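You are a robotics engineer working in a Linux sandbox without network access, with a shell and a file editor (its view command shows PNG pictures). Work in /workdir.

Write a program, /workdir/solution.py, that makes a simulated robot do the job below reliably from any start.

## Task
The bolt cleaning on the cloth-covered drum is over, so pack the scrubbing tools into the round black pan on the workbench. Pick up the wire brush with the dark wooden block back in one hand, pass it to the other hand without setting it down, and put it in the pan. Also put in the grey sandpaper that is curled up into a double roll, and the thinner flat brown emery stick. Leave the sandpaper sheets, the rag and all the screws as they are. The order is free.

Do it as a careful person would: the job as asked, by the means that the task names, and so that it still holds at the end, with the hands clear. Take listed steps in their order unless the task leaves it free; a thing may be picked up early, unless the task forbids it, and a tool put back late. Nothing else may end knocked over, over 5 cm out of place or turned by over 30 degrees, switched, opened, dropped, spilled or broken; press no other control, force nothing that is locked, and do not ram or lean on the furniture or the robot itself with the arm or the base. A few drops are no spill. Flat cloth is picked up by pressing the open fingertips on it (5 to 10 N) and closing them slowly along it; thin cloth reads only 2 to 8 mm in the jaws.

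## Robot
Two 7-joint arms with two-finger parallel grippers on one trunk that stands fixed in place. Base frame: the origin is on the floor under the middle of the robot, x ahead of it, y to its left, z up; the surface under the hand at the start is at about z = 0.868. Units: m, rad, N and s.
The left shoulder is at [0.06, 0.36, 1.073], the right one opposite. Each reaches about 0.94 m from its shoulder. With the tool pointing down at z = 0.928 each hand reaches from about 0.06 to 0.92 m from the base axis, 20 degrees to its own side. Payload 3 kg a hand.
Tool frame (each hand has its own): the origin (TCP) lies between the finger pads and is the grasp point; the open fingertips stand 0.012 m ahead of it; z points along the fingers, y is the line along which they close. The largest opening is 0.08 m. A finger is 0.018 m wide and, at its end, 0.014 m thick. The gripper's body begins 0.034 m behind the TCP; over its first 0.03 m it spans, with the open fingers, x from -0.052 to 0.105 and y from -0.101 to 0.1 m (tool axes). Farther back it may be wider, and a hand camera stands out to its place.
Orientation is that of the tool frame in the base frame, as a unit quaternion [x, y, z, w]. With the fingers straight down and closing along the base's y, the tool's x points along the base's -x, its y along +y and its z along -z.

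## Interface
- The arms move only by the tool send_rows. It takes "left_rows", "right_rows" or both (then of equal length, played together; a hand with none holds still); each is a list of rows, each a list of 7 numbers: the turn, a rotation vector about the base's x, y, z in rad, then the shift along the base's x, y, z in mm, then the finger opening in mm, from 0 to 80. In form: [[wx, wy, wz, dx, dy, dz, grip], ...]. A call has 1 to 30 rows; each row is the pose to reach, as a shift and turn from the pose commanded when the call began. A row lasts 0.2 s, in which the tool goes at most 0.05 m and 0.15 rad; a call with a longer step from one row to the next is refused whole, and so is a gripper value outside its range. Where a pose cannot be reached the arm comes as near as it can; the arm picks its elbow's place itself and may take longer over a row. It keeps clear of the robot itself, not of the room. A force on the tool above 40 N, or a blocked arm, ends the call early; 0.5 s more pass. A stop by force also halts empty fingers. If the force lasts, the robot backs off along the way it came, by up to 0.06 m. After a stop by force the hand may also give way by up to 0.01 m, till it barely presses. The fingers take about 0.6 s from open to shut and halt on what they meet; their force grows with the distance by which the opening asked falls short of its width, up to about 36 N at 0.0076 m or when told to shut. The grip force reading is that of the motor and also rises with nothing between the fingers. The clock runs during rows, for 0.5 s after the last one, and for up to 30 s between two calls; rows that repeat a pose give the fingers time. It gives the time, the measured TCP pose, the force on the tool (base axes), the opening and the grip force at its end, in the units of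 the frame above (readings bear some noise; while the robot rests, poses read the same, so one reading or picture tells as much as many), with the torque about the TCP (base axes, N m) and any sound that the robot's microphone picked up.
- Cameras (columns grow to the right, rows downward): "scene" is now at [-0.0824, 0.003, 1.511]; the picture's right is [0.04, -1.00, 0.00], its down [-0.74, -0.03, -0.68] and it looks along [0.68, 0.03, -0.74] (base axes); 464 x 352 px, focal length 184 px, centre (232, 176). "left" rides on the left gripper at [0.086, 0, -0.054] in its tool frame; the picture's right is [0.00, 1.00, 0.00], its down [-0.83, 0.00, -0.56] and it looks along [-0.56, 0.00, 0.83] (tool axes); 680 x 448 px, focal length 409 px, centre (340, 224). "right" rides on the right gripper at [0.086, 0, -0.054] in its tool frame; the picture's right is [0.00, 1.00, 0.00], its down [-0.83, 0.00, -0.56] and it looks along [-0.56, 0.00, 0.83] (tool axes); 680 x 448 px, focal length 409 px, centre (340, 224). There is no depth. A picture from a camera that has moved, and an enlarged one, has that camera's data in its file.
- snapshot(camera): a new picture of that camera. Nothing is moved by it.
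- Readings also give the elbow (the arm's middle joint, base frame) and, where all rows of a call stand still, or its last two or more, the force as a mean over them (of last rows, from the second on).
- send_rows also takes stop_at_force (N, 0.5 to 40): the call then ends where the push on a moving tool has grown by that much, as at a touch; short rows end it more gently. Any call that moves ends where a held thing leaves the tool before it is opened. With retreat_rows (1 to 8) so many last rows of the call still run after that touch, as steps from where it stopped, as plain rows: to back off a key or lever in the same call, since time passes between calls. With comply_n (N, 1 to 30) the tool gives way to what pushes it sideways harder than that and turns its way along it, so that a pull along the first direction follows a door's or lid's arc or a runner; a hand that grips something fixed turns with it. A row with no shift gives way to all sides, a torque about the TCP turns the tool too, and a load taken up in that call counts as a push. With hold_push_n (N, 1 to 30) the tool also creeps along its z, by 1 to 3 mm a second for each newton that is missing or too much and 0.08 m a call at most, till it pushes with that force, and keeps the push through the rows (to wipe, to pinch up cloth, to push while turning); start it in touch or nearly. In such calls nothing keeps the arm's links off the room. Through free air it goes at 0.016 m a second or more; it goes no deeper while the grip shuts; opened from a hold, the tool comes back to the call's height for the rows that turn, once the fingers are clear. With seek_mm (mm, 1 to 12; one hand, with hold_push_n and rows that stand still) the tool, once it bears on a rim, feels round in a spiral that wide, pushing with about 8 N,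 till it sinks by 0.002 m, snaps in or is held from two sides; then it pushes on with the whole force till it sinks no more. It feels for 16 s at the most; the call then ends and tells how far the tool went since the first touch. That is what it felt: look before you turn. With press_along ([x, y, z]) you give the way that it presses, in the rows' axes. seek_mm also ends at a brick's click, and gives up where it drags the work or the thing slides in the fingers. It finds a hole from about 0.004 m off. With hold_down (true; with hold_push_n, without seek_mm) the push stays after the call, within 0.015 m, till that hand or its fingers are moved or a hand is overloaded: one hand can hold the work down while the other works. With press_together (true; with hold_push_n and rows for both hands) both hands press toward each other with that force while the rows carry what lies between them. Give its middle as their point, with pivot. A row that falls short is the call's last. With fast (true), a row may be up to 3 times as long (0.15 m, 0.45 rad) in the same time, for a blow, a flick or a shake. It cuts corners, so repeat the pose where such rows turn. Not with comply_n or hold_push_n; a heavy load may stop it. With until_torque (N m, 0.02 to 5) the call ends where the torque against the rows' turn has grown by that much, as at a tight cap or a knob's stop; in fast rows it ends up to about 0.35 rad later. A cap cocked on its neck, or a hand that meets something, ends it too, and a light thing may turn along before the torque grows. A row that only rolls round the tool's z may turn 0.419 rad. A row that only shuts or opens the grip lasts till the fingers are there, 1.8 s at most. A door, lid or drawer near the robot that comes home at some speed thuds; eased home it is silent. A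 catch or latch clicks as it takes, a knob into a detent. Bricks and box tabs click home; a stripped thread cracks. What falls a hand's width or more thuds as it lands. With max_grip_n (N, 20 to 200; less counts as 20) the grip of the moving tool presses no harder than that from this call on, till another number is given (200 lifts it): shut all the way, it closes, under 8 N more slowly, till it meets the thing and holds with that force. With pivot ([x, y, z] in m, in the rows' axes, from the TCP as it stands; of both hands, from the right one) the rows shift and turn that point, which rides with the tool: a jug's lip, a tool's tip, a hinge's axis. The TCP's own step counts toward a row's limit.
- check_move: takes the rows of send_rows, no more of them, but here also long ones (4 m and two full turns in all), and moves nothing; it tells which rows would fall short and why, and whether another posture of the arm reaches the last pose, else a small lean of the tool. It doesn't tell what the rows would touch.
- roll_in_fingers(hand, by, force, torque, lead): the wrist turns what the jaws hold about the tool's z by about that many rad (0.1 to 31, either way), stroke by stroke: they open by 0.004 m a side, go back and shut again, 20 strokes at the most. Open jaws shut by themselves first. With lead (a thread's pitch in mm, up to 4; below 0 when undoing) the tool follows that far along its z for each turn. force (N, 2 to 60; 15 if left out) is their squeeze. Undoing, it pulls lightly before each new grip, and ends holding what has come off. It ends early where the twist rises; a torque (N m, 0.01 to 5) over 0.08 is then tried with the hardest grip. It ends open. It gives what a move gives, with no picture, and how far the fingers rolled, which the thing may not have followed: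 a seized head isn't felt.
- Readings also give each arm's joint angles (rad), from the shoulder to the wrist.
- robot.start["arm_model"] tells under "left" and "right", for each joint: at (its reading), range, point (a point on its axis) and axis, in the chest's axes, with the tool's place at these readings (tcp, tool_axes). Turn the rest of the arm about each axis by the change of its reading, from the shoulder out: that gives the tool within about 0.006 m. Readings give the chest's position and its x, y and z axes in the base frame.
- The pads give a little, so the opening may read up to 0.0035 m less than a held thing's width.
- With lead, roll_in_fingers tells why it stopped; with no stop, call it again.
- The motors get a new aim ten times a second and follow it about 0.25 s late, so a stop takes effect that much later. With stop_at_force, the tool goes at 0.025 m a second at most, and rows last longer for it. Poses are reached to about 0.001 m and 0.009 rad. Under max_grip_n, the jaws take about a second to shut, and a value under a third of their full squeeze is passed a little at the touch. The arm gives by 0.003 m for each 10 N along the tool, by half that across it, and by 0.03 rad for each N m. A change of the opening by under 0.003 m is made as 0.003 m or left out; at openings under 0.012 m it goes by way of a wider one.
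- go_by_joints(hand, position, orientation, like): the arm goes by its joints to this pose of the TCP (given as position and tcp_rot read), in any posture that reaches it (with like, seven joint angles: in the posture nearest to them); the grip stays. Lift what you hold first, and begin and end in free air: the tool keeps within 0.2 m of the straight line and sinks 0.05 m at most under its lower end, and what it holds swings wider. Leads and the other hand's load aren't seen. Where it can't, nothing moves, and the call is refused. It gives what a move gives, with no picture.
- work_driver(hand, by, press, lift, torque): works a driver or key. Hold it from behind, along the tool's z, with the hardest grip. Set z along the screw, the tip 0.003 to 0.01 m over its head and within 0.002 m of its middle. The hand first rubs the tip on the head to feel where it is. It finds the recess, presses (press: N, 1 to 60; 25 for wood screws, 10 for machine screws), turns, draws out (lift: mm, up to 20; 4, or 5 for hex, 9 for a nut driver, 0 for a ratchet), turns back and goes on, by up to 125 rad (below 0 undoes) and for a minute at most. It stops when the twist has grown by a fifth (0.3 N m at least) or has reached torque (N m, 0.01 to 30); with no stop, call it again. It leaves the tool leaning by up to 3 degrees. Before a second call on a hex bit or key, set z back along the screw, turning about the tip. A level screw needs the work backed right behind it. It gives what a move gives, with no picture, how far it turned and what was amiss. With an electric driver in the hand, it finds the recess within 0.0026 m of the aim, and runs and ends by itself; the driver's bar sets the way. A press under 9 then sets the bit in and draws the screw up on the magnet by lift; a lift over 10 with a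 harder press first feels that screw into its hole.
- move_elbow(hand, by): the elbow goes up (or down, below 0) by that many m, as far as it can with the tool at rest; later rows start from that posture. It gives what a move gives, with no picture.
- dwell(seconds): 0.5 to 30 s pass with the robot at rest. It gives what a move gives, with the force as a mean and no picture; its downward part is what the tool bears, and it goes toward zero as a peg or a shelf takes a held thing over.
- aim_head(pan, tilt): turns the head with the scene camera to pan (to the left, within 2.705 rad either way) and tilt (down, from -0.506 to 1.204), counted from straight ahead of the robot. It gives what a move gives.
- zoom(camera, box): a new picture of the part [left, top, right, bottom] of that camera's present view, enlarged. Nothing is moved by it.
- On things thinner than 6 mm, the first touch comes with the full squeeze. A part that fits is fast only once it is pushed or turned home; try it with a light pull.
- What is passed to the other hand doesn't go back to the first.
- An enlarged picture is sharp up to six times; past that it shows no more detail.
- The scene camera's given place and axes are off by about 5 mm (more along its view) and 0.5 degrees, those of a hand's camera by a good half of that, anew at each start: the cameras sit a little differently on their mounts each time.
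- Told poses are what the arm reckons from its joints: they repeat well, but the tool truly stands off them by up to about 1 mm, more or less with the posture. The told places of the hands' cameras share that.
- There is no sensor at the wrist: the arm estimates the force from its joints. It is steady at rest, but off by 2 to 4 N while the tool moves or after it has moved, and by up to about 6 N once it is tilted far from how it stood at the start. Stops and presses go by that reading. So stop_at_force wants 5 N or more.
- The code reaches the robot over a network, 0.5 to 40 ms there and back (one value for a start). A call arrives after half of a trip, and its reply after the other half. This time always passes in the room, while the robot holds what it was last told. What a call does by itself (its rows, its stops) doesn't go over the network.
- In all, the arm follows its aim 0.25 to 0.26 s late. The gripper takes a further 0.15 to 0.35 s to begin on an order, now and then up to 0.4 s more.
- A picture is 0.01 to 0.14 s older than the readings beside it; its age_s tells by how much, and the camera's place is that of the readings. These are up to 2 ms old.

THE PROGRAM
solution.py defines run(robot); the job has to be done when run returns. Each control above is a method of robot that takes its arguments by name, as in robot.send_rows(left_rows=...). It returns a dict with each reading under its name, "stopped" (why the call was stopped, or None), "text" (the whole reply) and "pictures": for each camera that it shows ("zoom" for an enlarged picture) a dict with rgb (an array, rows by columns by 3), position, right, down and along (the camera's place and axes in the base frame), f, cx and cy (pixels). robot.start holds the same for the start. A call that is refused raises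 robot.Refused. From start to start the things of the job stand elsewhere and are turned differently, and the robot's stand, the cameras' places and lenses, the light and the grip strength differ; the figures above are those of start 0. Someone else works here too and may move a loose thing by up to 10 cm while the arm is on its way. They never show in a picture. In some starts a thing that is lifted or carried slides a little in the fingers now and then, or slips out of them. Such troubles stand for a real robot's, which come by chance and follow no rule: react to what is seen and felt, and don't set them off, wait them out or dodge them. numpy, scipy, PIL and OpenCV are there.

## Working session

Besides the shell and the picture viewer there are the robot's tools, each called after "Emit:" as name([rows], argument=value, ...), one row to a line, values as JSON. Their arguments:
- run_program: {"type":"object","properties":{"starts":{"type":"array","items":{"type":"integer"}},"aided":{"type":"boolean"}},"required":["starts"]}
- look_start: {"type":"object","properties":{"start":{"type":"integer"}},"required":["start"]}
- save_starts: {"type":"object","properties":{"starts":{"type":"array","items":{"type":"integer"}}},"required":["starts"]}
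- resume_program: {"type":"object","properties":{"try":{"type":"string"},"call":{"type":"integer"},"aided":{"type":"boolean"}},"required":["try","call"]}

Start 0 reads:
time: 0.0
left_position: [0.5857, 0.2572, 1.2292]
left_tcp_rot: [-0.002, 1.0, -0.002, 0.001]
left_ft_force: [0.0, 0.0, 0.0]
left_moment: [0.0, 0.0, 0.0]
left_finger_gap: 0.0799
left_grip_force: 0.0
left_joint angles: [0.105, -0.08, 0.084, 1.756, 0.009, 1.463, 0.188]
left_elbow: [0.1151, 0.3469, 1.3952]
right_position: [0.6078, -0.2056, 1.2283]
right_tcp_rot: [-0.001, 1.0, 0.0, -0.001]
right_ft_force: [0.0, 0.0, 0.0]
right_moment: [0.0, 0.0, 0.0]
right_finger_gap: 0.0799
right_grip_force: 0.1
right_joint angles: [0.178, 0.03, 0.098, 1.628, -0.003, 1.485, 0.276]
right_elbow: [0.1481, -0.3359, 1.386]
chest position: [-0.0, 0.0001, 1.0731]
chest axes: [[1.0, 0.0004, 0.0], [-0.0004, 1.0, 0.0], [0.0, 0.0, 1.0]]
head pan, tilt: [0.037, 0.829]
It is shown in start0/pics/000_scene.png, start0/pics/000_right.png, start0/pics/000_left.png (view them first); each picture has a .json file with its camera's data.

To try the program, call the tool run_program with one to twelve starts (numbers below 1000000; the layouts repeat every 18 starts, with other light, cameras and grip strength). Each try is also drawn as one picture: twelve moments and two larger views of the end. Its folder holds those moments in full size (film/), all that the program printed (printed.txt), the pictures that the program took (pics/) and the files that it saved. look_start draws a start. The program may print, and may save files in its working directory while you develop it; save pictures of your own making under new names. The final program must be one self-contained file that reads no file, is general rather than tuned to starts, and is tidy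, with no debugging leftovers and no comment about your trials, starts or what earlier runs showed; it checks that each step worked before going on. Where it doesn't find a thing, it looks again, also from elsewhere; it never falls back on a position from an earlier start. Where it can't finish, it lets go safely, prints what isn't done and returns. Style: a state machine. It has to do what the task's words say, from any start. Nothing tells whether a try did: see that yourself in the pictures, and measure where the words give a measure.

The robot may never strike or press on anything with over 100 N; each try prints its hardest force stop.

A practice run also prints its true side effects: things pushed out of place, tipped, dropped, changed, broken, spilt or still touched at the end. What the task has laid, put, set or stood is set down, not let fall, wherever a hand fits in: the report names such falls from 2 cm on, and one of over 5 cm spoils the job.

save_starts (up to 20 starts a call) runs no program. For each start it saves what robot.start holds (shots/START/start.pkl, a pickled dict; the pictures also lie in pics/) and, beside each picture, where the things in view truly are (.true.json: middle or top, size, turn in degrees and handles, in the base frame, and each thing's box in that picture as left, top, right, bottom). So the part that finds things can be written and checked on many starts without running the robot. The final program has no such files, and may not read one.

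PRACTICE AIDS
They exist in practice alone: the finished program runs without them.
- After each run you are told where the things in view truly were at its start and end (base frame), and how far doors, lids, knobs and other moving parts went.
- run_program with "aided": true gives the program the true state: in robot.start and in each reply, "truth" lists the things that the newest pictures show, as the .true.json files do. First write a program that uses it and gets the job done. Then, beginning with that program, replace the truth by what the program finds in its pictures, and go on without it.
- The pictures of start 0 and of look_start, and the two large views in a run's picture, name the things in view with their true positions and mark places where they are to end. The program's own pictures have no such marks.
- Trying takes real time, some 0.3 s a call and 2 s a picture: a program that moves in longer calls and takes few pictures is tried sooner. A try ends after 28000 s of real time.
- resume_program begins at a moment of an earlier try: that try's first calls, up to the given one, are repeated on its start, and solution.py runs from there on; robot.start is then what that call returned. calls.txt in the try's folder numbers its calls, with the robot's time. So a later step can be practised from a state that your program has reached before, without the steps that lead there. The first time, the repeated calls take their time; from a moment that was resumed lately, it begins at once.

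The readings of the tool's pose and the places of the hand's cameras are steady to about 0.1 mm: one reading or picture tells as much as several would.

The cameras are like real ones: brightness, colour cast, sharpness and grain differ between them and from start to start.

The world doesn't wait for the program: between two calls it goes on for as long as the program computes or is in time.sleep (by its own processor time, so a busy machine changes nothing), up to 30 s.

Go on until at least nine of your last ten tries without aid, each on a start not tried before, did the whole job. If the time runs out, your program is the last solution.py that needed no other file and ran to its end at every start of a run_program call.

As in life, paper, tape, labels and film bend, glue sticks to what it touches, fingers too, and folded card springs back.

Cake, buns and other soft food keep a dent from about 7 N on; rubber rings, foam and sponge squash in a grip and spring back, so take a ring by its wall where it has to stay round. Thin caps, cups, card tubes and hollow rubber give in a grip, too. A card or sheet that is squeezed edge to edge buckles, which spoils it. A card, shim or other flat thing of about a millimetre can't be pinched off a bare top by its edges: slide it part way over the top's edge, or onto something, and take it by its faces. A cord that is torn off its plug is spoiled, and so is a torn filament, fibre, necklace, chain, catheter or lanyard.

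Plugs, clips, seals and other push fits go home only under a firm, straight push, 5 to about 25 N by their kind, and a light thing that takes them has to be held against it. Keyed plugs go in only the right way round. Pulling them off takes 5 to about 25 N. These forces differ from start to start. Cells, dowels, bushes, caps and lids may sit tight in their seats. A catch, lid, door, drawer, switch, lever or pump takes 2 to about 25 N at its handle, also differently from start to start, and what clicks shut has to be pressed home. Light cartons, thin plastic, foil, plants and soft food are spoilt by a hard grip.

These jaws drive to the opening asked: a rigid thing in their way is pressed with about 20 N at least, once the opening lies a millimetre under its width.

```bash
cd /workdir; ls -laR . | head -50; cat start0/pics/*.json; nproc; free -g; python3 -c "import numpy, scipy, cv2, PIL; print(numpy.__version__, scipy.__version__, cv2.__version__, PIL.__version__)"; pip list 2>/dev/null
```

```text
.:
total 16
drwxr-xr-x  4 agent agent 4096 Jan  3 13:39 .
drwxr-xr-x 22 root  root  4096 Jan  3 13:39 ..
drwxr-xr-x  2 agent agent 4096 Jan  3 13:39 pics
drwxr-xr-x  3 agent agent 4096 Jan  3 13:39 start0

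./pics:
total 8
drwxr-xr-x 2 agent agent 4096 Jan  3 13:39 .
drwxr-xr-x 4 agent agent 4096 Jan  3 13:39 ..

./start0:
total 12
drwxr-xr-x 3 agent agent 4096 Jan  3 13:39 .
drwxr-xr-x 4 agent agent 4096 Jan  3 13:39 ..
drwxr-xr-x 2 agent agent 4096 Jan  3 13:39 pics

./start0/pics:
total 1204
drwxr-xr-x 2 agent agent   4096 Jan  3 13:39 .
drwxr-xr-x 3 agent agent   4096 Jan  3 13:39 ..
-rw-r--r-- 1 agent agent    196 Jan  1  1970 000_left.json
-rw-r--r-- 1 agent agent 495829 Jan  1  1970 000_left.png
-rw-r--r-- 1 agent agent    195 Jan  1  1970 000_right.json
-rw-r--r-- 1 agent agent 441863 Jan  1  1970 000_right.png
-rw-r--r-- 1 agent agent    196 Jan  1  1970 000_scene.json
-rw-r--r-- 1 agent agent 267306 Jan  1  1970 000_scene.png
{"position": [0.4992, 0.2574, 1.2823], "right": [-0.0029, 1.0, -0.0028], "down": [0.8263, 0.004, 0.5632], "along": [0.5632, -0.0006, -0.8263], "f": 408.9, "cx": 340.0, "cy": 224.0, "age_s": 0.088}{"position": [0.5214, -0.206, 1.2837], "right": [-0.0012, 1.0, -0.0001], "down": [0.8278, 0.001, 0.5611], "along": [0.5611, 0.0006, -0.8278], "f": 408.9, "cx": 340.0, "cy": 224.0, "age_s": 0.081}{"position": [-0.0824, 0.003, 1.511], "right": [0.0373, -0.9993, 0.0], "down": [-0.7364, -0.0275, -0.676], "along": [0.6755, 0.0252, -0.7369], "f": 183.5, "cx": 232.0, "cy": 176.0, "age_s": 0.094}2
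               total        used        free      shared  buff/cache   available
Mem:               3           0           3           0           0           3
Swap:              0           0           0
2.3.5 1.16.1 4.12.0 12.3.0
```

View /workdir/start0/pics/000_scene.png

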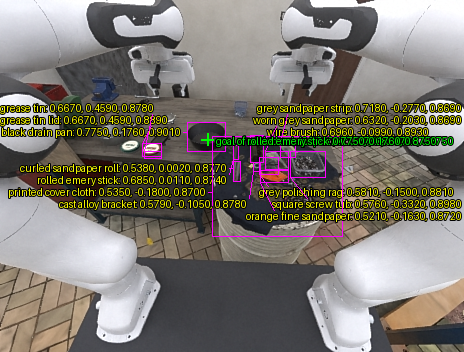

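View /workdir/start0/pics/000_right.png

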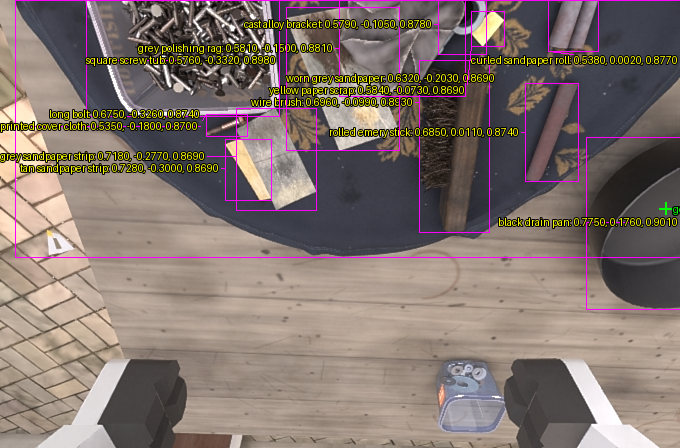

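View /workdir/start0/pics/000_left.png

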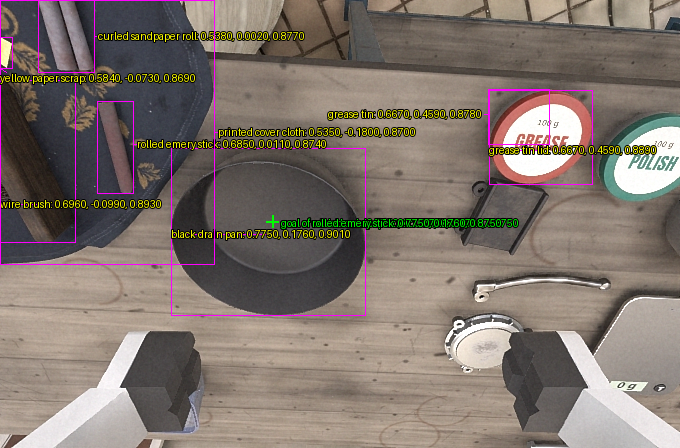

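Emit:
save_starts(starts=[0,1,2,3,4,5,6,7,8,9,10,11,12,13,14,15,16,17])

```text
shots/0: start.pkl, pics/000_scene.true.json, pics/000_right.true.json, pics/000_left.true.json
shots/1: start.pkl, pics/000_scene.true.json, pics/000_right.true.json, pics/000_left.true.json
shots/2: start.pkl, pics/000_scene.true.json, pics/000_right.true.json, pics/000_left.true.json
shots/3: start.pkl, pics/000_scene.true.json, pics/000_right.true.json, pics/000_left.true.json
shots/4: start.pkl, pics/000_scene.true.json, pics/000_right.true.json, pics/000_left.true.json
shots/5: start.pkl, pics/000_scene.true.json, pics/000_right.true.json, pics/000_left.true.json
shots/6: start.pkl, pics/000_scene.true.json, pics/000_right.true.json, pics/000_left.true.json
shots/7: start.pkl, pics/000_scene.true.json, pics/000_right.true.json, pics/000_left.true.json
shots/8: start.pkl, pics/000_scene.true.json, pics/000_right.true.json, pics/000_left.true.json
shots/9: start.pkl, pics/000_scene.true.json, pics/000_right.true.json, pics/000_left.true.json
shots/10: start.pkl, pics/000_scene.true.json, pics/000_right.true.json, pics/000_left.true.json
shots/11: start.pkl, pics/000_scene.true.json, pics/000_right.true.json, pics/000_left.true.json
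shots/12: start.pkl, pics/000_scene.true.json, pics/000_right.true.json, pics/000_left.true.json
shots/13: start.pkl, pics/000_scene.true.json, pics/000_right.true.json, pics/000_left.true.json
shots/14: start.pkl, pics/000_scene.true.json, pics/000_right.true.json, pics/000_left.true.json
shots/15: start.pkl, pics/000_scene.true.json, pics/000_right.true.json, pics/000_left.true.json
shots/16: start.pkl, pics/000_scene.true.json, pics/000_right.true.json, pics/000_left.true.json
shots/17: start.pkl, pics/000_scene.true.json, pics/000_right.true.json, pics/000_left.true.json
```

```bash
cd /workdir; ls -la shots/0 shots/0/pics; cat shots/0/pics/000_scene.true.json; echo; cat shots/0/pics/000_right.true.json; python3 -c "
import pickle
d=pickle.load(open('shots/0/start.pkl','rb'))
for k,v in d.items():
    if k!='pictures': print(k,':',v)
for k,v in d['pictures'].items(): print(k,{a:(b if a!='rgb' else b.shape) for a,b in v.items()})
"
```

```text
shots/0:
total 2284
drwxr-xr-x  3 agent agent    4096 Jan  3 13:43 .
drwxr-xr-x 20 agent agent    4096 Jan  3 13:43 ..
drwxr-xr-x  2 agent agent    4096 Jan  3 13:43 pics
-rw-r--r--  1 agent agent 2322563 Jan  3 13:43 start.pkl

shots/0/pics:
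total 1204
drwxr-xr-x 2 agent agent   4096 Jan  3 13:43 .
drwxr-xr-x 3 agent agent   4096 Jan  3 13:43 ..
-rw-r--r-- 1 agent agent    196 Jan  1  1970 000_left.json
-rw-r--r-- 1 agent agent 506965 Jan  1  1970 000_left.png
-rw-r--r-- 1 agent agent   3801 Jan  1  1970 000_left.true.json
-rw-r--r-- 1 agent agent    195 Jan  1  1970 000_right.json
-rw-r--r-- 1 agent agent 430898 Jan  1  1970 000_right.png
-rw-r--r-- 1 agent agent   3946 Jan  1  1970 000_right.true.json
-rw-r--r-- 1 agent agent    196 Jan  1  1970 000_scene.json
-rw-r--r-- 1 agent agent 255444 Jan  1  1970 000_scene.png
-rw-r--r-- 1 agent agent   3967 Jan  1  1970 000_scene.true.json
{"time_s": 0.0, "things": [{"name": "wire brush", "centre": [0.696, -0.099, 0.893], "size": [0.17, 0.048, 0.051], "yaw": 2.0, "tilt": 86, "foot_top_z": [0.867, 0.918], "box": [250, 135, 263, 162]}, {"name": "black drain pan", "centre": [0.775, 0.176, 0.901], "size": [0.21, 0.205, 0.066], "yaw": -111.0, "tilt": 0, "foot_top_z": [0.868, 0.934], "box": [187, 122, 225, 151]}, {"name": "curled sandpaper roll", "centre": [0.538, 0.002, 0.877], "size": [0.123, 0.031, 0.017], "yaw": 177.0, "tilt": 0, "foot_top_z": [0.869, 0.886], "box": [233, 161, 240, 181]}, {"name": "rolled emery stick", "centre": [0.685, 0.011, 0.874], "size": [0.102, 0.017, 0.009], "yaw": 176.0, "tilt": 1, "foot_top_z": [0.869, 0.878], "box": [233, 145, 238, 159]}, {"name": "grey polishing rag", "centre": [0.581, -0.15, 0.881], "corners": [[0.527, -0.152, 0.878], [0.593, -0.208, 0.871], [0.644, -0.155, 0.874], [0.566, -0.104, 0.9]], "top_z": 0.909, "own_corners": [[0.593, -0.208, 0.871], [0.637, -0.134, 0.875], [0.532, -0.129, 0.873], [0.549, -0.187, 0.878]], "lies_open": 0.99, "box": [259, 157, 278, 174]}, {"name": "worn grey sandpaper", "centre": [0.632, -0.203, 0.869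], "corners": [[0.567, -0.202, 0.869], [0.576, -0.256, 0.869], [0.705, -0.208, 0.869], [0.682, -0.146, 0.869]], "top_z": 0.869, "own_corners": [[0.705, -0.208, 0.869], [0.682, -0.146, 0.869], [0.567, -0.202, 0.869], [0.576, -0.256, 0.869]], "lies_open": 1.0, "box": [265, 151, 288, 169]}, {"name": "square screw tub", "centre": [0.576, -0.332, 0.898], "size": [0.134, 0.134, 0.058], "yaw": 92.0, "tilt": 0, "foot_top_z": [0.869, 0.927], "box": [290, 151, 325, 177]}, {"name": "printed cover cloth", "centre": [0.535, -0.18, 0.87], "corners": [[0.287, 0.015, 0.827], [0.36, -0.437, 0.829], [0.787, -0.363, 0.872], [0.686, 0.089, 0.872]], "top_z": 0.885, "own_corners": [[0.752, -0.395, 0.868], [0.771, 0.009, 0.869], [0.3, 0.014, 0.825], [0.335, -0.407, 0.834]], "lies_open": 0.95, "box": [212, 136, 342, 236]}, {"name": "cast alloy bracket", "centre": [0.579, -0.105, 0.878], "size": [0.062, 0.034, 0.018], "yaw": 145.0, "tilt": 0, "foot_top_z": [0.869, 0.887], "box": [253, 162, 260, 171]}, {"name": "orange fine sandpaper", "centre": [0.521, -0.163, 0.872], "corners": [[0.465, -0.166, 0.894], [0.513, -0.245, 0.872], [0.564, -0.196, 0.869], [0.554, -0.113, 0.869]], "top_z": 0.894, "own_corners": [[0.564, -0.196, 0.869], [0.554, -0.113, 0.869], [0.491, -0.112, 0.888], [0.513, -0.245, 0.872]], "lies_open": 1.0, "box": [260, 170, 288, 182]}, {"name": "long bolt", "centre": [0.675, -0.326, 0.874], "size": [0.013, 0.012, 0.046], "yaw": 22.0, "tilt": 95, "foot_top_z": [0.866, 0.882]}, {"name": "grey sandpaper strip", "centre": [0.718, -0.277, 0.869], "corners": [[0.658, -0.273, 0.869], [0.68, -0.316, 0.869], [0.778, -0.283, 0.874], [0.755, -0.235, 0.869]], "top_z": 0.874, "own_corners": [[0.778, -0.283, 0.874], [0.755, -0.235, 0.869], [0.658, -0.273, 0.869], [0.68, -0.316, 0.869]], "lies_open":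 1.0, "box": [280, 143, 295, 157]}, {"name": "yellow paper scrap", "centre": [0.584, -0.073, 0.869], "corners": [[0.57, -0.071, 0.869], [0.587, -0.088, 0.869], [0.6, -0.074, 0.869], [0.578, -0.059, 0.869]], "top_z": 0.869, "own_corners": [[0.587, -0.088, 0.869], [0.6, -0.074, 0.869], [0.578, -0.059, 0.869], [0.57, -0.071, 0.869]], "lies_open": 1.0}, {"name": "tan sandpaper strip", "centre": [0.728, -0.3, 0.869], "corners": [[0.686, -0.3, 0.869], [0.697, -0.33, 0.869], [0.766, -0.301, 0.872], [0.761, -0.271, 0.869]], "top_z": 0.872, "own_corners": [[0.766, -0.301, 0.872], [0.761, -0.271, 0.869], [0.686, -0.3, 0.869], [0.697, -0.33, 0.869]], "lies_open": 1.0}, {"name": "grease tin lid", "centre": [0.667, 0.459, 0.889], "size": [0.099, 0.098, 0.011], "yaw": 87.0, "tilt": 0, "foot_top_z": [0.883, 0.894], "box": [142, 143, 161, 156]}, {"name": "grease tin", "centre": [0.667, 0.459, 0.878], "size": [0.092, 0.092, 0.021], "yaw": 87.0, "tilt": 0, "foot_top_z": [0.868, 0.889], "box": [144, 151, 161, 158]}]}
{"time_s": 0.0, "things": [{"name": "wire brush", "centre": [0.696, -0.099, 0.893], "size": [0.17, 0.048, 0.051], "yaw": 2.0, "tilt": 86, "foot_top_z": [0.867, 0.918], "box": [419, 60, 489, 232]}, {"name": "black drain pan", "centre": [0.775, 0.176, 0.901], "size": [0.21, 0.205, 0.066], "yaw": -111.0, "tilt": 0, "foot_top_z": [0.868, 0.934], "box": [586, 137, 680, 309]}, {"name": "curled sandpaper roll", "centre": [0.538, 0.002, 0.877], "size": [0.123, 0.031, 0.017], "yaw": 177.0, "tilt": 0, "foot_top_z": [0.869, 0.886], "box": [548, 0, 598, 51]}, {"name": "rolled emery stick", "centre": [0.685, 0.011, 0.874], "size": [0.102, 0.017, 0.009], "yaw": 176.0, "tilt": 1, "foot_top_z": [0.869, 0.878], "box": [525, 83, 578, 181]}, {"name": "grey polishing rag", "centre": [0.581, -0.15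, 0.881], "corners": [[0.527, -0.152, 0.878], [0.593, -0.208, 0.871], [0.644, -0.155, 0.874], [0.566, -0.104, 0.9]], "top_z": 0.909, "own_corners": [[0.593, -0.208, 0.871], [0.637, -0.134, 0.875], [0.532, -0.129, 0.873], [0.549, -0.187, 0.878]], "lies_open": 0.99, "box": [339, 0, 465, 96]}, {"name": "worn grey sandpaper", "centre": [0.632, -0.203, 0.869], "corners": [[0.567, -0.202, 0.869], [0.576, -0.256, 0.869], [0.705, -0.208, 0.869], [0.682, -0.146, 0.869]], "top_z": 0.869, "own_corners": [[0.705, -0.208, 0.869], [0.682, -0.146, 0.869], [0.567, -0.202, 0.869], [0.576, -0.256, 0.869]], "lies_open": 1.0, "box": [286, 7, 399, 150]}, {"name": "square screw tub", "centre": [0.576, -0.332, 0.898], "size": [0.134, 0.134, 0.058], "yaw": 92.0, "tilt": 0, "foot_top_z": [0.869, 0.927], "box": [86, 0, 279, 116]}, {"name": "printed cover cloth", "centre": [0.535, -0.18, 0.87], "corners": [[0.287, 0.015, 0.827], [0.36, -0.437, 0.829], [0.787, -0.363, 0.872], [0.686, 0.089, 0.872]], "top_z": 0.885, "own_corners": [[0.752, -0.395, 0.868], [0.771, 0.009, 0.869], [0.3, 0.014, 0.825], [0.335, -0.407, 0.834]], "lies_open": 0.95, "box": [15, 0, 680, 257]}, {"name": "cast alloy bracket", "centre": [0.579, -0.105, 0.878], "size": [0.062, 0.034, 0.018], "yaw": 145.0, "tilt": 0, "foot_top_z": [0.869, 0.887], "box": [438, 0, 486, 54]}, {"name": "orange fine sandpaper", "centre": [0.521, -0.163, 0.872], "corners": [[0.465, -0.166, 0.894], [0.513, -0.245, 0.872], [0.564, -0.196, 0.869], [0.554, -0.113, 0.869]], "top_z": 0.894, "own_corners": [[0.564, -0.196, 0.869], [0.554, -0.113, 0.869], [0.491, -0.112, 0.888], [0.513, -0.245, 0.872]], "lies_open": 1.0}, {"name": "long bolt", "centre": [0.675, -0.326, 0.874], "size": [0.013, 0.012, 0.046], "yaw": 22.0, "tilt": 95, "foot_top_z": [0.866, 0.882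], "box": [206, 114, 247, 136]}, {"name": "grey sandpaper strip", "centre": [0.718, -0.277, 0.869], "corners": [[0.658, -0.273, 0.869], [0.68, -0.316, 0.869], [0.778, -0.283, 0.874], [0.755, -0.235, 0.869]], "top_z": 0.874, "own_corners": [[0.778, -0.283, 0.874], [0.755, -0.235, 0.869], [0.658, -0.273, 0.869], [0.68, -0.316, 0.869]], "lies_open": 1.0, "box": [236, 108, 316, 210]}, {"name": "yellow paper scrap", "centre": [0.584, -0.073, 0.869], "corners": [[0.57, -0.071, 0.869], [0.587, -0.088, 0.869], [0.6, -0.074, 0.869], [0.578, -0.059, 0.869]], "top_z": 0.869, "own_corners": [[0.587, -0.088, 0.869], [0.6, -0.074, 0.869], [0.578, -0.059, 0.869], [0.57, -0.071, 0.869]], "lies_open": 1.0, "box": [471, 11, 504, 46]}, {"name": "tan sandpaper strip", "centre": [0.728, -0.3, 0.869], "corners": [[0.686, -0.3, 0.869], [0.697, -0.33, 0.869], [0.766, -0.301, 0.872], [0.761, -0.271, 0.869]], "top_z": 0.872, "own_corners": [[0.766, -0.301, 0.872], [0.761, -0.271, 0.869], [0.686, -0.3, 0.869], [0.697, -0.33, 0.869]], "lies_open": 1.0, "box": [225, 139, 271, 200]}, {"name": "grease tin lid", "centre": [0.667, 0.459, 0.889], "size": [0.099, 0.098, 0.011], "yaw": 87.0, "tilt": 0, "foot_top_z": [0.883, 0.894]}, {"name": "grease tin", "centre": [0.667, 0.459, 0.878], "size": [0.092, 0.092, 0.021], "yaw": 87.0, "tilt": 0, "foot_top_z": [0.868, 0.889]}]}stopped : None
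text : time: 0.0
left_position: [0.5857, 0.2572, 1.2292]
left_tcp_rot: [-0.002, 1.0, -0.002, 0.001]
left_ft_force: [0.0, 0.0, 0.0]
left_moment: [0.0, 0.0, 0.0]
left_finger_gap: 0.0799
left_grip_force: 0.0
left_joint angles: [0.105, -0.08, 0.084, 1.756, 0.009, 1.463, 0.188]
left_elbow: [0.1151, 0.3469, 1.3952]
right_position: [0.6078, -0.2056, 1.2283]
right_tcp_rot: [-0.001, 1.0, 0.0, -0.001]
right_ft_force: [0.0, 0.0, 0.0]
right_moment: [0.0, 0.0, 0.0]
right_finger_gap: 0.0799
right_grip_force: 0.1
right_joint angles: [0.178, 0.03, 0.098, 1.628, -0.003, 1.485, 0.276]
right_elbow: [0.1481, -0.3359, 1.386]
chest position: [-0.0, 0.0001, 1.0731]
chest axes: [[1.0, 0.0004, 0.0], [-0.0004, 1.0, 0.0], [0.0, 0.0, 1.0]]
head pan, tilt: [0.037, 0.829]
time : 0.0
left_position : [0.5857, 0.2572, 1.2292]
left_tcp_rot : [-0.002, 1.0, -0.002, 0.001]
left_ft_force : [0.0, 0.0, 0.0]
left_moment : [0.0, 0.0, 0.0]
left_finger_gap : 0.0799
left_grip_force : 0.0
left_joint angles : [0.105, -0.08, 0.084, 1.756, 0.009, 1.463, 0.188]
left_elbow : [0.1151, 0.3469, 1.3952]
right_position : [0.6078, -0.2056, 1.2283]
right_tcp_rot : [-0.001, 1.0, 0.0, -0.001]
right_ft_force : [0.0, 0.0, 0.0]
right_moment : [0.0, 0.0, 0.0]
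right_finger_gap : 0.0799
right_grip_force : 0.1
right_joint angles : [0.178, 0.03, 0.098, 1.628, -0.003, 1.485, 0.276]
right_elbow : [0.1481, -0.3359, 1.386]
chest position : [-0.0, 0.0001, 1.0731]
chest axes : [[1.0, 0.0004, 0.0], [-0.0004, 1.0, 0.0], [0.0, 0.0, 1.0]]
head pan, tilt : [0.037, 0.829]
arm_model : {'left': {'at': [0.10402, -0.08046, 0.0843, 1.75667, 0.00925, 1.46328, 0.18937], 'range': [[-2.86234, 2.86234], [-1.72788, 1.72788], [-2.86234, 2.86234], [0.10472, 3.03687], [-2.86234, 2.86234], [-0.57596, 3.12414], [-3.64774, 2.07694]], 'point': [[0.06, 0.36, 0.0], [0.06, 0.36, 0.0], [0.0348, 0.3626, 0.315], [0.1155, 0.3472, 0.3216], [0.4992, 0.274, 0.3631], [0.4992, 0.274, 0.3631], [0.5858, 0.2573, 0.2563]], 'axis': [[0.0, 0.0, -1.0], [0.1038, 0.9946, 0.0], [0.0799, -0.0083, -0.9968], [0.1869, 0.9824, 0.0068], [-0.977, 0.1851, 0.1055], [0.1859, 0.9826, -0.0025], [-0.0013, 0.0028, 1.0]], 'slides': [False, False, False, False, False, False, False], 'tcp': [0.5859, 0.257, 0.1563], 'tool_axes': [[-1.0, -0.0024, -0.0013], [-0.0024, 1.0, -0.0028], [0.0013, -0.0028, -1.0]]}, 'right': {'at': [0.17785, 0.02897, 0.09809, 1.62909, -0.00279, 1.48493, 0.27524], 'range': [[-2.86234, 2.86234], [-1.72788, 1.72788], [-2.86234, 2.86234], [0.10472, 3.03687], [-2.86234, 2.86234], [-0.57596, 3.12414], [-3.64774, 2.07694]], 'point': [[0.06, -0.36, 0.0], [0.06, -0.36, 0.0], [0.069, -0.3584, 0.3159], [0.1483, -0.3359, 0.3135], [0.5234, -0.2299, 0.3623], [0.5234, -0.2299, 0.3623], [0.6079, -0.206, 0.2552]], 'axis': [[0.0, 0.0, 1.0], [-0.1769, 0.9842, 0.0], [0.0284, 0.0051, 0.9996], [-0.2723, 0.9622, 0.0028], [0.9585, 0.2715, -0.0869], [-0.2725, 0.9621, 0.0001], [-0.0012, -0.0002, -1.0]], 'slides': [False, False, False, False, False, False, False], 'tcp': [0.6078, -0.206, 0.1552], 'tool_axes':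 [[-1.0, -0.0008, 0.0012], [-0.0008, 1.0, -0.0002], [-0.0012, -0.0002, -1.0]]}}
scene {'position': array([-0.0824,  0.003 ,  1.511 ]), 'right': array([ 0.0373, -0.9993,  0.    ]), 'down': array([-0.7364, -0.0275, -0.676 ]), 'along': array([ 0.6755,  0.0252, -0.7369]), 'f': 183.5, 'cx': 232.0, 'cy': 176.0, 'age_s': 0.094, 'rgb': (352, 464, 3)}
right {'position': array([ 0.5214, -0.206 ,  1.2837]), 'right': array([-1.2e-03,  1.0e+00, -1.0e-04]), 'down': array([0.8278, 0.001 , 0.5611]), 'along': array([ 5.611e-01,  6.000e-04, -8.278e-01]), 'f': 408.9, 'cx': 340.0, 'cy': 224.0, 'age_s': 0.081, 'rgb': (448, 680, 3)}
left {'position': array([0.4992, 0.2574, 1.2823]), 'right': array([-0.0029,  1.    , -0.0028]), 'down': array([0.8263, 0.004 , 0.5632]), 'along': array([ 5.632e-01, -6.000e-04, -8.263e-01]), 'f': 408.9, 'cx': 340.0, 'cy': 224.0, 'age_s': 0.088, 'rgb': (448, 680, 3)}
```

```bash
cd /workdir; mkdir -p tmp; cat > tmp/ov.py <<'E'
import pickle, json, numpy as np, cv2
names=['wire brush','black drain pan','curled sandpaper roll','rolled emery stick']
for s in range(18):
    d=pickle.load(open(f'shots/{s}/start.pkl','rb'))
    T={}
    for c in ['scene','left','right']:
        for t in json.load(open(f'shots/{s}/pics/000_{c}.true.json'))['things']: T[t['name']]=t
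    print(s,d['left_position'],d['right_position'],d['head pan, tilt'],d['chest position'],d['pictures']['scene']['position'], d['pictures']['left']['f'],d['pictures']['scene']['f'])
    for n in names:
        t=T.get(n); print('   ',n,t and (t['centre'],t['size'],t['yaw'],t['tilt'],t['foot_top_z']))
    print('    others',[n for n in T if n not in names])
for g in range(6):
    rows=[]
    for s in range(3*g,3*g+3):
        d=pickle.load(open(f'shots/{s}/start.pkl','rb'))
        P=d['pictures']
        sc=cv2.resize(P['scene']['rgb'],(590,448))
        rows.append(np.hstack([sc,P['right']['rgb'],P['left']['rgb']]))
    cv2.imwrite(f'tmp/ov{g}.png',np.vstack(rows)[...,::-1])
E
python3 tmp/ov.py
```

```text
0 [0.5857, 0.2572, 1.2292] [0.6078, -0.2056, 1.2283] [0.037, 0.829] [-0.0, 0.0001, 1.0731] [-0.0824  0.003   1.511 ] 408.9 183.5
    wire brush ([0.696, -0.099, 0.893], [0.17, 0.048, 0.051], 2.0, 86, [0.867, 0.918])
    black drain pan ([0.775, 0.176, 0.901], [0.21, 0.205, 0.066], -111.0, 0, [0.868, 0.934])
    curled sandpaper roll ([0.538, 0.002, 0.877], [0.123, 0.031, 0.017], 177.0, 0, [0.869, 0.886])
    rolled emery stick ([0.685, 0.011, 0.874], [0.102, 0.017, 0.009], 176.0, 1, [0.869, 0.878])
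    others ['grey polishing rag', 'worn grey sandpaper', 'square screw tub', 'printed cover cloth', 'cast alloy bracket', 'orange fine sandpaper', 'long bolt', 'grey sandpaper strip', 'yellow paper scrap', 'tan sandpaper strip', 'grease tin lid', 'grease tin']
1 [0.5465, 0.1341, 1.2096] [0.4312, -0.2845, 1.2508] [0.044, 0.726] [0.0001, -0.0001, 1.073] [-0.0776  0.0038  1.5196] 408.9 218.9
    wire brush ([0.731, -0.246, 0.893], [0.17, 0.048, 0.051], 6.0, 86, [0.867, 0.918])
    black drain pan ([0.84, 0.109, 0.901], [0.21, 0.205, 0.066], 85.0, 0, [0.868, 0.934])
    curled sandpaper roll ([0.512, -0.16, 0.878], [0.123, 0.031, 0.017], -56.0, 1, [0.869, 0.887])
    rolled emery stick ([0.713, -0.137, 0.874], [0.102, 0.017, 0.009], 180.0, 1, [0.869, 0.878])
    others ['grease tin lid', 'brake pad pin', 'fairing screw', 'red trim screw', 'flange bolt', 'pan head screw', 'grease tin', 'long bolt']
2 [0.6457, 0.2519, 1.1583] [0.5065, -0.1975, 1.1499] [0.183, 0.726] [-0.0001, 0.0001, 1.0728] [-0.0789  0.0158  1.5196] 408.9 228.9
    wire brush ([0.663, -0.147, 0.893], [0.17, 0.048, 0.051], 7.0, 86, [0.867, 0.918])
    black drain pan ([0.614, 0.216, 0.901], [0.21, 0.205, 0.066], 94.0, 0, [0.868, 0.934])
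    curled sandpaper roll ([0.436, -0.048, 0.878], [0.123, 0.031, 0.017], 166.0, 0, [0.869, 0.887])
    rolled emery stick ([0.642, -0.038, 0.874], [0.102, 0.017, 0.009], -179.0, 1, [0.869, 0.878])
    others ['grey polishing rag', 'flange bolt', 'cast alloy bracket', 'orange fine sandpaper', 'threaded rod', 'printed cover cloth', 'yellow paper scrap', 'hex bolt', 'long bolt', 'pan head screw', 'worn grey sandpaper']
3 [0.6112, 0.2702, 1.1704] [0.4954, -0.2183, 1.1802] [0.03, 0.829] [-0.0001, 0.0001, 1.073] [-0.0825  0.0024  1.5109] 408.9 186.0
    wire brush ([0.872, -0.07, 0.893], [0.17, 0.048, 0.051], 48.0, 86, [0.867, 0.918])
    black drain pan ([0.706, 0.23, 0.901], [0.21, 0.205, 0.066], 22.0, 0, [0.868, 0.934])
    curled sandpaper roll ([0.68, -0.156, 0.877], [0.123, 0.031, 0.017], 26.0, 0, [0.869, 0.886])
    rolled emery stick ([0.785, -0.001, 0.874], [0.102, 0.017, 0.009], -138.0, 1, [0.869, 0.878])
    others ['fairing screw', 'nylon chain guide', 'grease tin lid', 'grease tin', 'alloy brake lever', 'polish tin lid', 'polish tin', 'brake pad pin', 'flange bolt', 'round engine cover']
4 [0.4814, 0.0606, 1.2322] [0.4328, -0.3152, 1.238] [-0.037, 0.862] [-0.0001, 0.0, 1.0728] [-0.0841 -0.003   1.5083] 408.9 198.4
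    wire brush ([0.674, -0.21, 0.893], [0.17, 0.048, 0.051], 5.0, 86, [0.867, 0.918])
    black drain pan ([0.761, 0.082, 0.901], [0.21, 0.205, 0.066], 40.0, 0, [0.868, 0.934])
    curled sandpaper roll ([0.38, -0.227, 0.877], [0.123, 0.031, 0.017], 148.0, 0, [0.869, 0.886])
    rolled emery stick ([0.658, -0.1, 0.874], [0.102, 0.017, 0.009], 179.0, 1, [0.869, 0.878])
    others ['pan head screw', 'hex bolt', 'long bolt', 'flange bolt', 'orange fine sandpaper']
5 [0.4811, 0.2107, 1.2319] [0.5047, -0.1764, 1.1817] [-0.084, 0.768] [0.0001, 0.0002, 1.0729] [-0.0796 -0.007   1.5161] 408.9 200.2
    wire brush ([0.727, -0.128, 0.893], [0.17, 0.048, 0.051], 12.0, 86, [0.867, 0.918])
    black drain pan ([0.677, 0.207, 0.901], [0.21, 0.205, 0.066], 180.0, 0, [0.868, 0.934])
    curled sandpaper roll ([0.574, -0.029, 0.878], [0.123, 0.031, 0.017], 87.0, 0, [0.869, 0.886])
    rolled emery stick ([0.698, -0.021, 0.874], [0.102, 0.017, 0.009], -175.0, 1, [0.869, 0.878])
    others ['flange bolt', 'orange fine sandpaper', 'cast alloy bracket', 'grey polishing rag', 'printed cover cloth', 'threaded rod', 'hex bolt', 'long bolt', 'yellow paper scrap', 'pan head screw']
6 [0.6017, 0.2448, 1.1507] [0.5996, -0.3068, 1.2454] [-0.077, 0.628] [-0.0001, -0.0, 1.073] [-0.0739 -0.007   1.5282] 408.9 181.1
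    wire brush ([0.708, -0.206, 0.893], [0.17, 0.048, 0.051], 11.0, 86, [0.867, 0.918])
    black drain pan ([0.825, 0.113, 0.901], [0.21, 0.205, 0.066], -69.0, 0, [0.868, 0.934])
    curled sandpaper roll ([0.544, -0.119, 0.877], [0.123, 0.031, 0.017], 117.0, 0, [0.869, 0.886])
    rolled emery stick ([0.681, -0.098, 0.874], [0.102, 0.017, 0.009], -176.0, 1, [0.869, 0.878])
    others ['grease tin lid', 'grease tin', 'nylon chain guide', 'polish tin lid', 'polish tin', 'grey polishing rag', 'threaded rod', 'cast alloy bracket', 'orange fine sandpaper', 'printed cover cloth', 'worn grey sandpaper', 'square screw tub']
7 [0.4956, 0.2487, 1.2225] [0.6234, -0.3163, 1.1641] [0.143, 0.787] [-0.0, 0.0, 1.0729] [-0.0811  0.0119  1.5144] 408.9 191.6
    wire brush ([0.699, -0.117, 0.893], [0.17, 0.048, 0.051], 2.0, 86, [0.867, 0.918])
    black drain pan ([0.781, 0.191, 0.901], [0.21, 0.205, 0.066], -166.0, 0, [0.868, 0.934])
    curled sandpaper roll ([0.54, -0.026, 0.877], [0.123, 0.031, 0.017], -162.0, 0, [0.869, 0.886])
    rolled emery stick ([0.689, -0.006, 0.874], [0.102, 0.017, 0.009], 175.0, 1, [0.869, 0.878])
    others ['square screw tub', 'long bolt', 'worn grey sandpaper', 'grey sandpaper strip', 'tan sandpaper strip', 'grey polishing rag', 'printed cover cloth', 'orange fine sandpaper', 'cast alloy bracket', 'yellow paper scrap', 'grease tin lid', 'grease tin']
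8 [0.333, 0.0461, 1.1535] [0.4716, -0.4087, 1.2039] [-0.188, 0.578] [0.0003, -0.0001, 1.0732] [-0.0736 -0.0173  1.5329] 408.9 226.0
    wire brush ([0.677, -0.347, 0.893], [0.17, 0.048, 0.051], 2.0, 86, [0.867, 0.918])
    black drain pan ([0.766, -0.031, 0.901], [0.21, 0.205, 0.066], -167.0, 0, [0.868, 0.934])
    curled sandpaper roll ([0.519, -0.227, 0.877], [0.123, 0.031, 0.017], -143.0, 0, [0.869, 0.886])
    rolled emery stick ([0.665, -0.236, 0.874], [0.102, 0.017, 0.009], 176.0, 1, [0.869, 0.878])
    others ['orange fine sandpaper', 'grey polishing rag', 'hex bolt', 'printed cover cloth', 'flange bolt', 'long bolt', 'threaded rod', 'cast alloy bracket', 'pan head screw']
9 [0.6052, 0.1525, 1.1454] [0.5911, -0.36, 1.2425] [0.147, 0.677] [0.0002, 0.0001, 1.0732] [-0.0764  0.0129  1.5238] 408.9 227.9
    wire brush ([0.728, -0.251, 0.893], [0.17, 0.048, 0.051], 2.0, 86, [0.867, 0.918])
    black drain pan ([0.824, 0.031, 0.901], [0.21, 0.205, 0.066], 157.0, 0, [0.868, 0.934])
    curled sandpaper roll ([0.537, -0.127, 0.877], [0.123, 0.031, 0.017], -54.0, 0, [0.869, 0.886])
    rolled emery stick ([0.718, -0.14, 0.874], [0.102, 0.017, 0.009], 175.0, 1, [0.869, 0.878])
    others ['grease tin lid', 'grease tin', 'nylon chain guide', 'grey polishing rag', 'threaded rod', 'square screw tub', 'printed cover cloth', 'orange fine sandpaper', 'worn grey sandpaper', 'cast alloy bracket', 'flange bolt', 'polish tin lid']
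10 [0.6332, 0.162, 1.2341] [0.4444, -0.2813, 1.1698] [-0.19, 0.813] [0.0001, 0.0, 1.0729] [-0.083  -0.0156  1.5122] 408.9 233.4
    wire brush ([0.695, -0.203, 0.893], [0.17, 0.048, 0.051], 5.0, 86, [0.867, 0.918])
    black drain pan ([0.711, 0.139, 0.901], [0.21, 0.205, 0.066], 10.0, 0, [0.868, 0.934])
    curled sandpaper roll ([0.367, -0.224, 0.877], [0.123, 0.031, 0.017], 20.0, 0, [0.869, 0.886])
    rolled emery stick ([0.679, -0.093, 0.874], [0.102, 0.017, 0.009], 178.0, 1, [0.869, 0.878])
    others ['pan head screw', 'red trim screw', 'hex bolt', 'orange fine sandpaper', 'long bolt', 'flange bolt']
11 [0.601, 0.2098, 1.1741] [0.5765, -0.2506, 1.1751] [-0.098, 0.89] [-0.0, 0.0002, 1.0729] [-0.086  -0.0075  1.5061] 408.9 176.5
    wire brush ([0.764, -0.179, 0.893], [0.17, 0.048, 0.051], 11.0, 86, [0.867, 0.918])
    black drain pan ([0.788, 0.143, 0.901], [0.21, 0.205, 0.066], -51.0, 0, [0.868, 0.934])
    curled sandpaper roll ([0.592, -0.077, 0.878], [0.123, 0.031, 0.017], 65.0, 0, [0.869, 0.886])
    rolled emery stick ([0.737, -0.072, 0.874], [0.102, 0.017, 0.009], -176.0, 1, [0.869, 0.878])
    others ['orange fine sandpaper', 'flange bolt', 'grey polishing rag', 'cast alloy bracket', 'printed cover cloth', 'threaded rod', 'hex bolt', 'long bolt', 'pan head screw', 'yellow paper scrap']
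12 [0.5539, 0.1057, 1.2099] [0.5505, -0.3006, 1.1626] [-0.047, 0.543] [0.0, 0.0001, 1.073] [-0.0711 -0.0043  1.5362] 408.9 181.2
    wire brush ([0.748, -0.229, 0.893], [0.17, 0.048, 0.051], 5.0, 86, [0.867, 0.918])
    black drain pan ([0.877, 0.064, 0.901], [0.21, 0.205, 0.066], 127.0, 0, [0.868, 0.934])
    curled sandpaper roll ([0.537, -0.131, 0.877], [0.123, 0.031, 0.017], -140.0, 0, [0.869, 0.886])
    rolled emery stick ([0.732, -0.119, 0.874], [0.102, 0.017, 0.009], 178.0, 1, [0.869, 0.878])
    others ['orange fine sandpaper', 'grey polishing rag', 'printed cover cloth', 'hex bolt', 'flange bolt', 'threaded rod', 'long bolt', 'cast alloy bracket', 'pan head screw']
13 [0.5032, 0.1873, 1.1451] [0.5736, -0.3319, 1.21] [-0.194, 0.768] [0.0, 0.0, 1.073] [-0.0809 -0.0163  1.5159] 408.9 178.4
    wire brush ([0.667, -0.212, 0.893], [0.17, 0.048, 0.051], 4.0, 86, [0.867, 0.918])
    black drain pan ([0.749, 0.121, 0.901], [0.21, 0.205, 0.066], 107.0, 0, [0.868, 0.934])
    curled sandpaper roll ([0.525, -0.112, 0.877], [0.123, 0.031, 0.017], -34.0, 0, [0.869, 0.886])
    rolled emery stick ([0.653, -0.101, 0.874], [0.102, 0.017, 0.009], 177.0, 1, [0.869, 0.878])
    others ['grease tin lid', 'grease tin', 'grey polishing rag', 'square screw tub', 'worn grey sandpaper', 'printed cover cloth', 'orange fine sandpaper', 'cast alloy bracket', 'long bolt', 'grey sandpaper strip', 'yellow paper scrap', 'tan sandpaper strip']
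14 [0.503, 0.1863, 1.187] [0.6196, -0.3173, 1.2196] [-0.161, 0.932] [-0.0002, -0.0, 1.0728] [-0.0892 -0.012   1.5028] 408.9 180.2
    wire brush ([0.649, -0.207, 0.893], [0.17, 0.048, 0.051], 3.0, 86, [0.867, 0.918])
    black drain pan ([0.76, 0.1, 0.901], [0.21, 0.205, 0.066], -80.0, 0, [0.868, 0.934])
    curled sandpaper roll ([0.445, -0.098, 0.877], [0.123, 0.031, 0.017], 102.0, 0, [0.869, 0.886])
    rolled emery stick ([0.637, -0.097, 0.874], [0.102, 0.017, 0.009], 176.0, 1, [0.869, 0.878])
    others ['worn grey sandpaper', 'grey polishing rag', 'grease tin lid', 'grey sandpaper strip', 'long bolt', 'square screw tub', 'tan sandpaper strip', 'grease tin', 'cast alloy bracket', 'printed cover cloth', 'orange fine sandpaper', 'nylon chain guide']
15 [0.5846, 0.2703, 1.1548] [0.5473, -0.2194, 1.1794] [0.291, 0.866] [0.0001, -0.0001, 1.0729] [-0.0877  0.0229  1.508 ] 408.9 178.5
    wire brush ([0.738, -0.085, 0.893], [0.17, 0.048, 0.051], 10.0, 86, [0.867, 0.918])
    black drain pan ([0.807, 0.216, 0.901], [0.21, 0.205, 0.066], 109.0, 0, [0.868, 0.934])
    curled sandpaper roll ([0.513, -0.061, 0.877], [0.123, 0.031, 0.017], 150.0, 0, [0.869, 0.886])
    rolled emery stick ([0.712, 0.023, 0.874], [0.102, 0.017, 0.009], -176.0, 1, [0.869, 0.878])
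    others ['hex bolt', 'long bolt', 'pan head screw', 'orange fine sandpaper', 'flange bolt', 'printed cover cloth']
16 [0.5956, 0.1798, 1.2327] [0.5226, -0.4137, 1.2418] [0.138, 0.794] [0.0, 0.0001, 1.073] [-0.0814  0.0115  1.5137] 408.9 224.4
    wire brush ([0.759, -0.254, 0.893], [0.17, 0.048, 0.051], 5.0, 86, [0.867, 0.918])
    black drain pan ([0.81, 0.055, 0.901], [0.21, 0.205, 0.066], -112.0, 0, [0.868, 0.934])
    curled sandpaper roll ([0.534, -0.179, 0.877], [0.123, 0.031, 0.017], 122.0, 0, [0.869, 0.886])
    rolled emery stick ([0.743, -0.144, 0.874], [0.102, 0.017, 0.009], 178.0, 1, [0.869, 0.878])
    others ['flange bolt', 'pan head screw', 'hex bolt', 'long bolt']
17 [0.5595, 0.0058, 1.2323] [0.3789, -0.3721, 1.2145] [-0.108, 0.717] [-0.0, 0.0, 1.0732] [-0.0776 -0.0094  1.5203] 408.9 218.7
    wire brush ([0.826, -0.334, 0.893], [0.17, 0.048, 0.051], 4.0, 86, [0.867, 0.918])
    black drain pan ([0.801, 0.014, 0.901], [0.21, 0.205, 0.066], 88.0, 0, [0.868, 0.934])
    curled sandpaper roll ([0.524, -0.374, 0.877], [0.123, 0.031, 0.017], 0.0, 0, [0.869, 0.886])
    rolled emery stick ([0.812, -0.224, 0.874], [0.102, 0.017, 0.009], 177.0, 1, [0.869, 0.878])
    others ['brake pad pin', 'fairing screw', 'red trim screw', 'flange bolt', 'pan head screw']
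```

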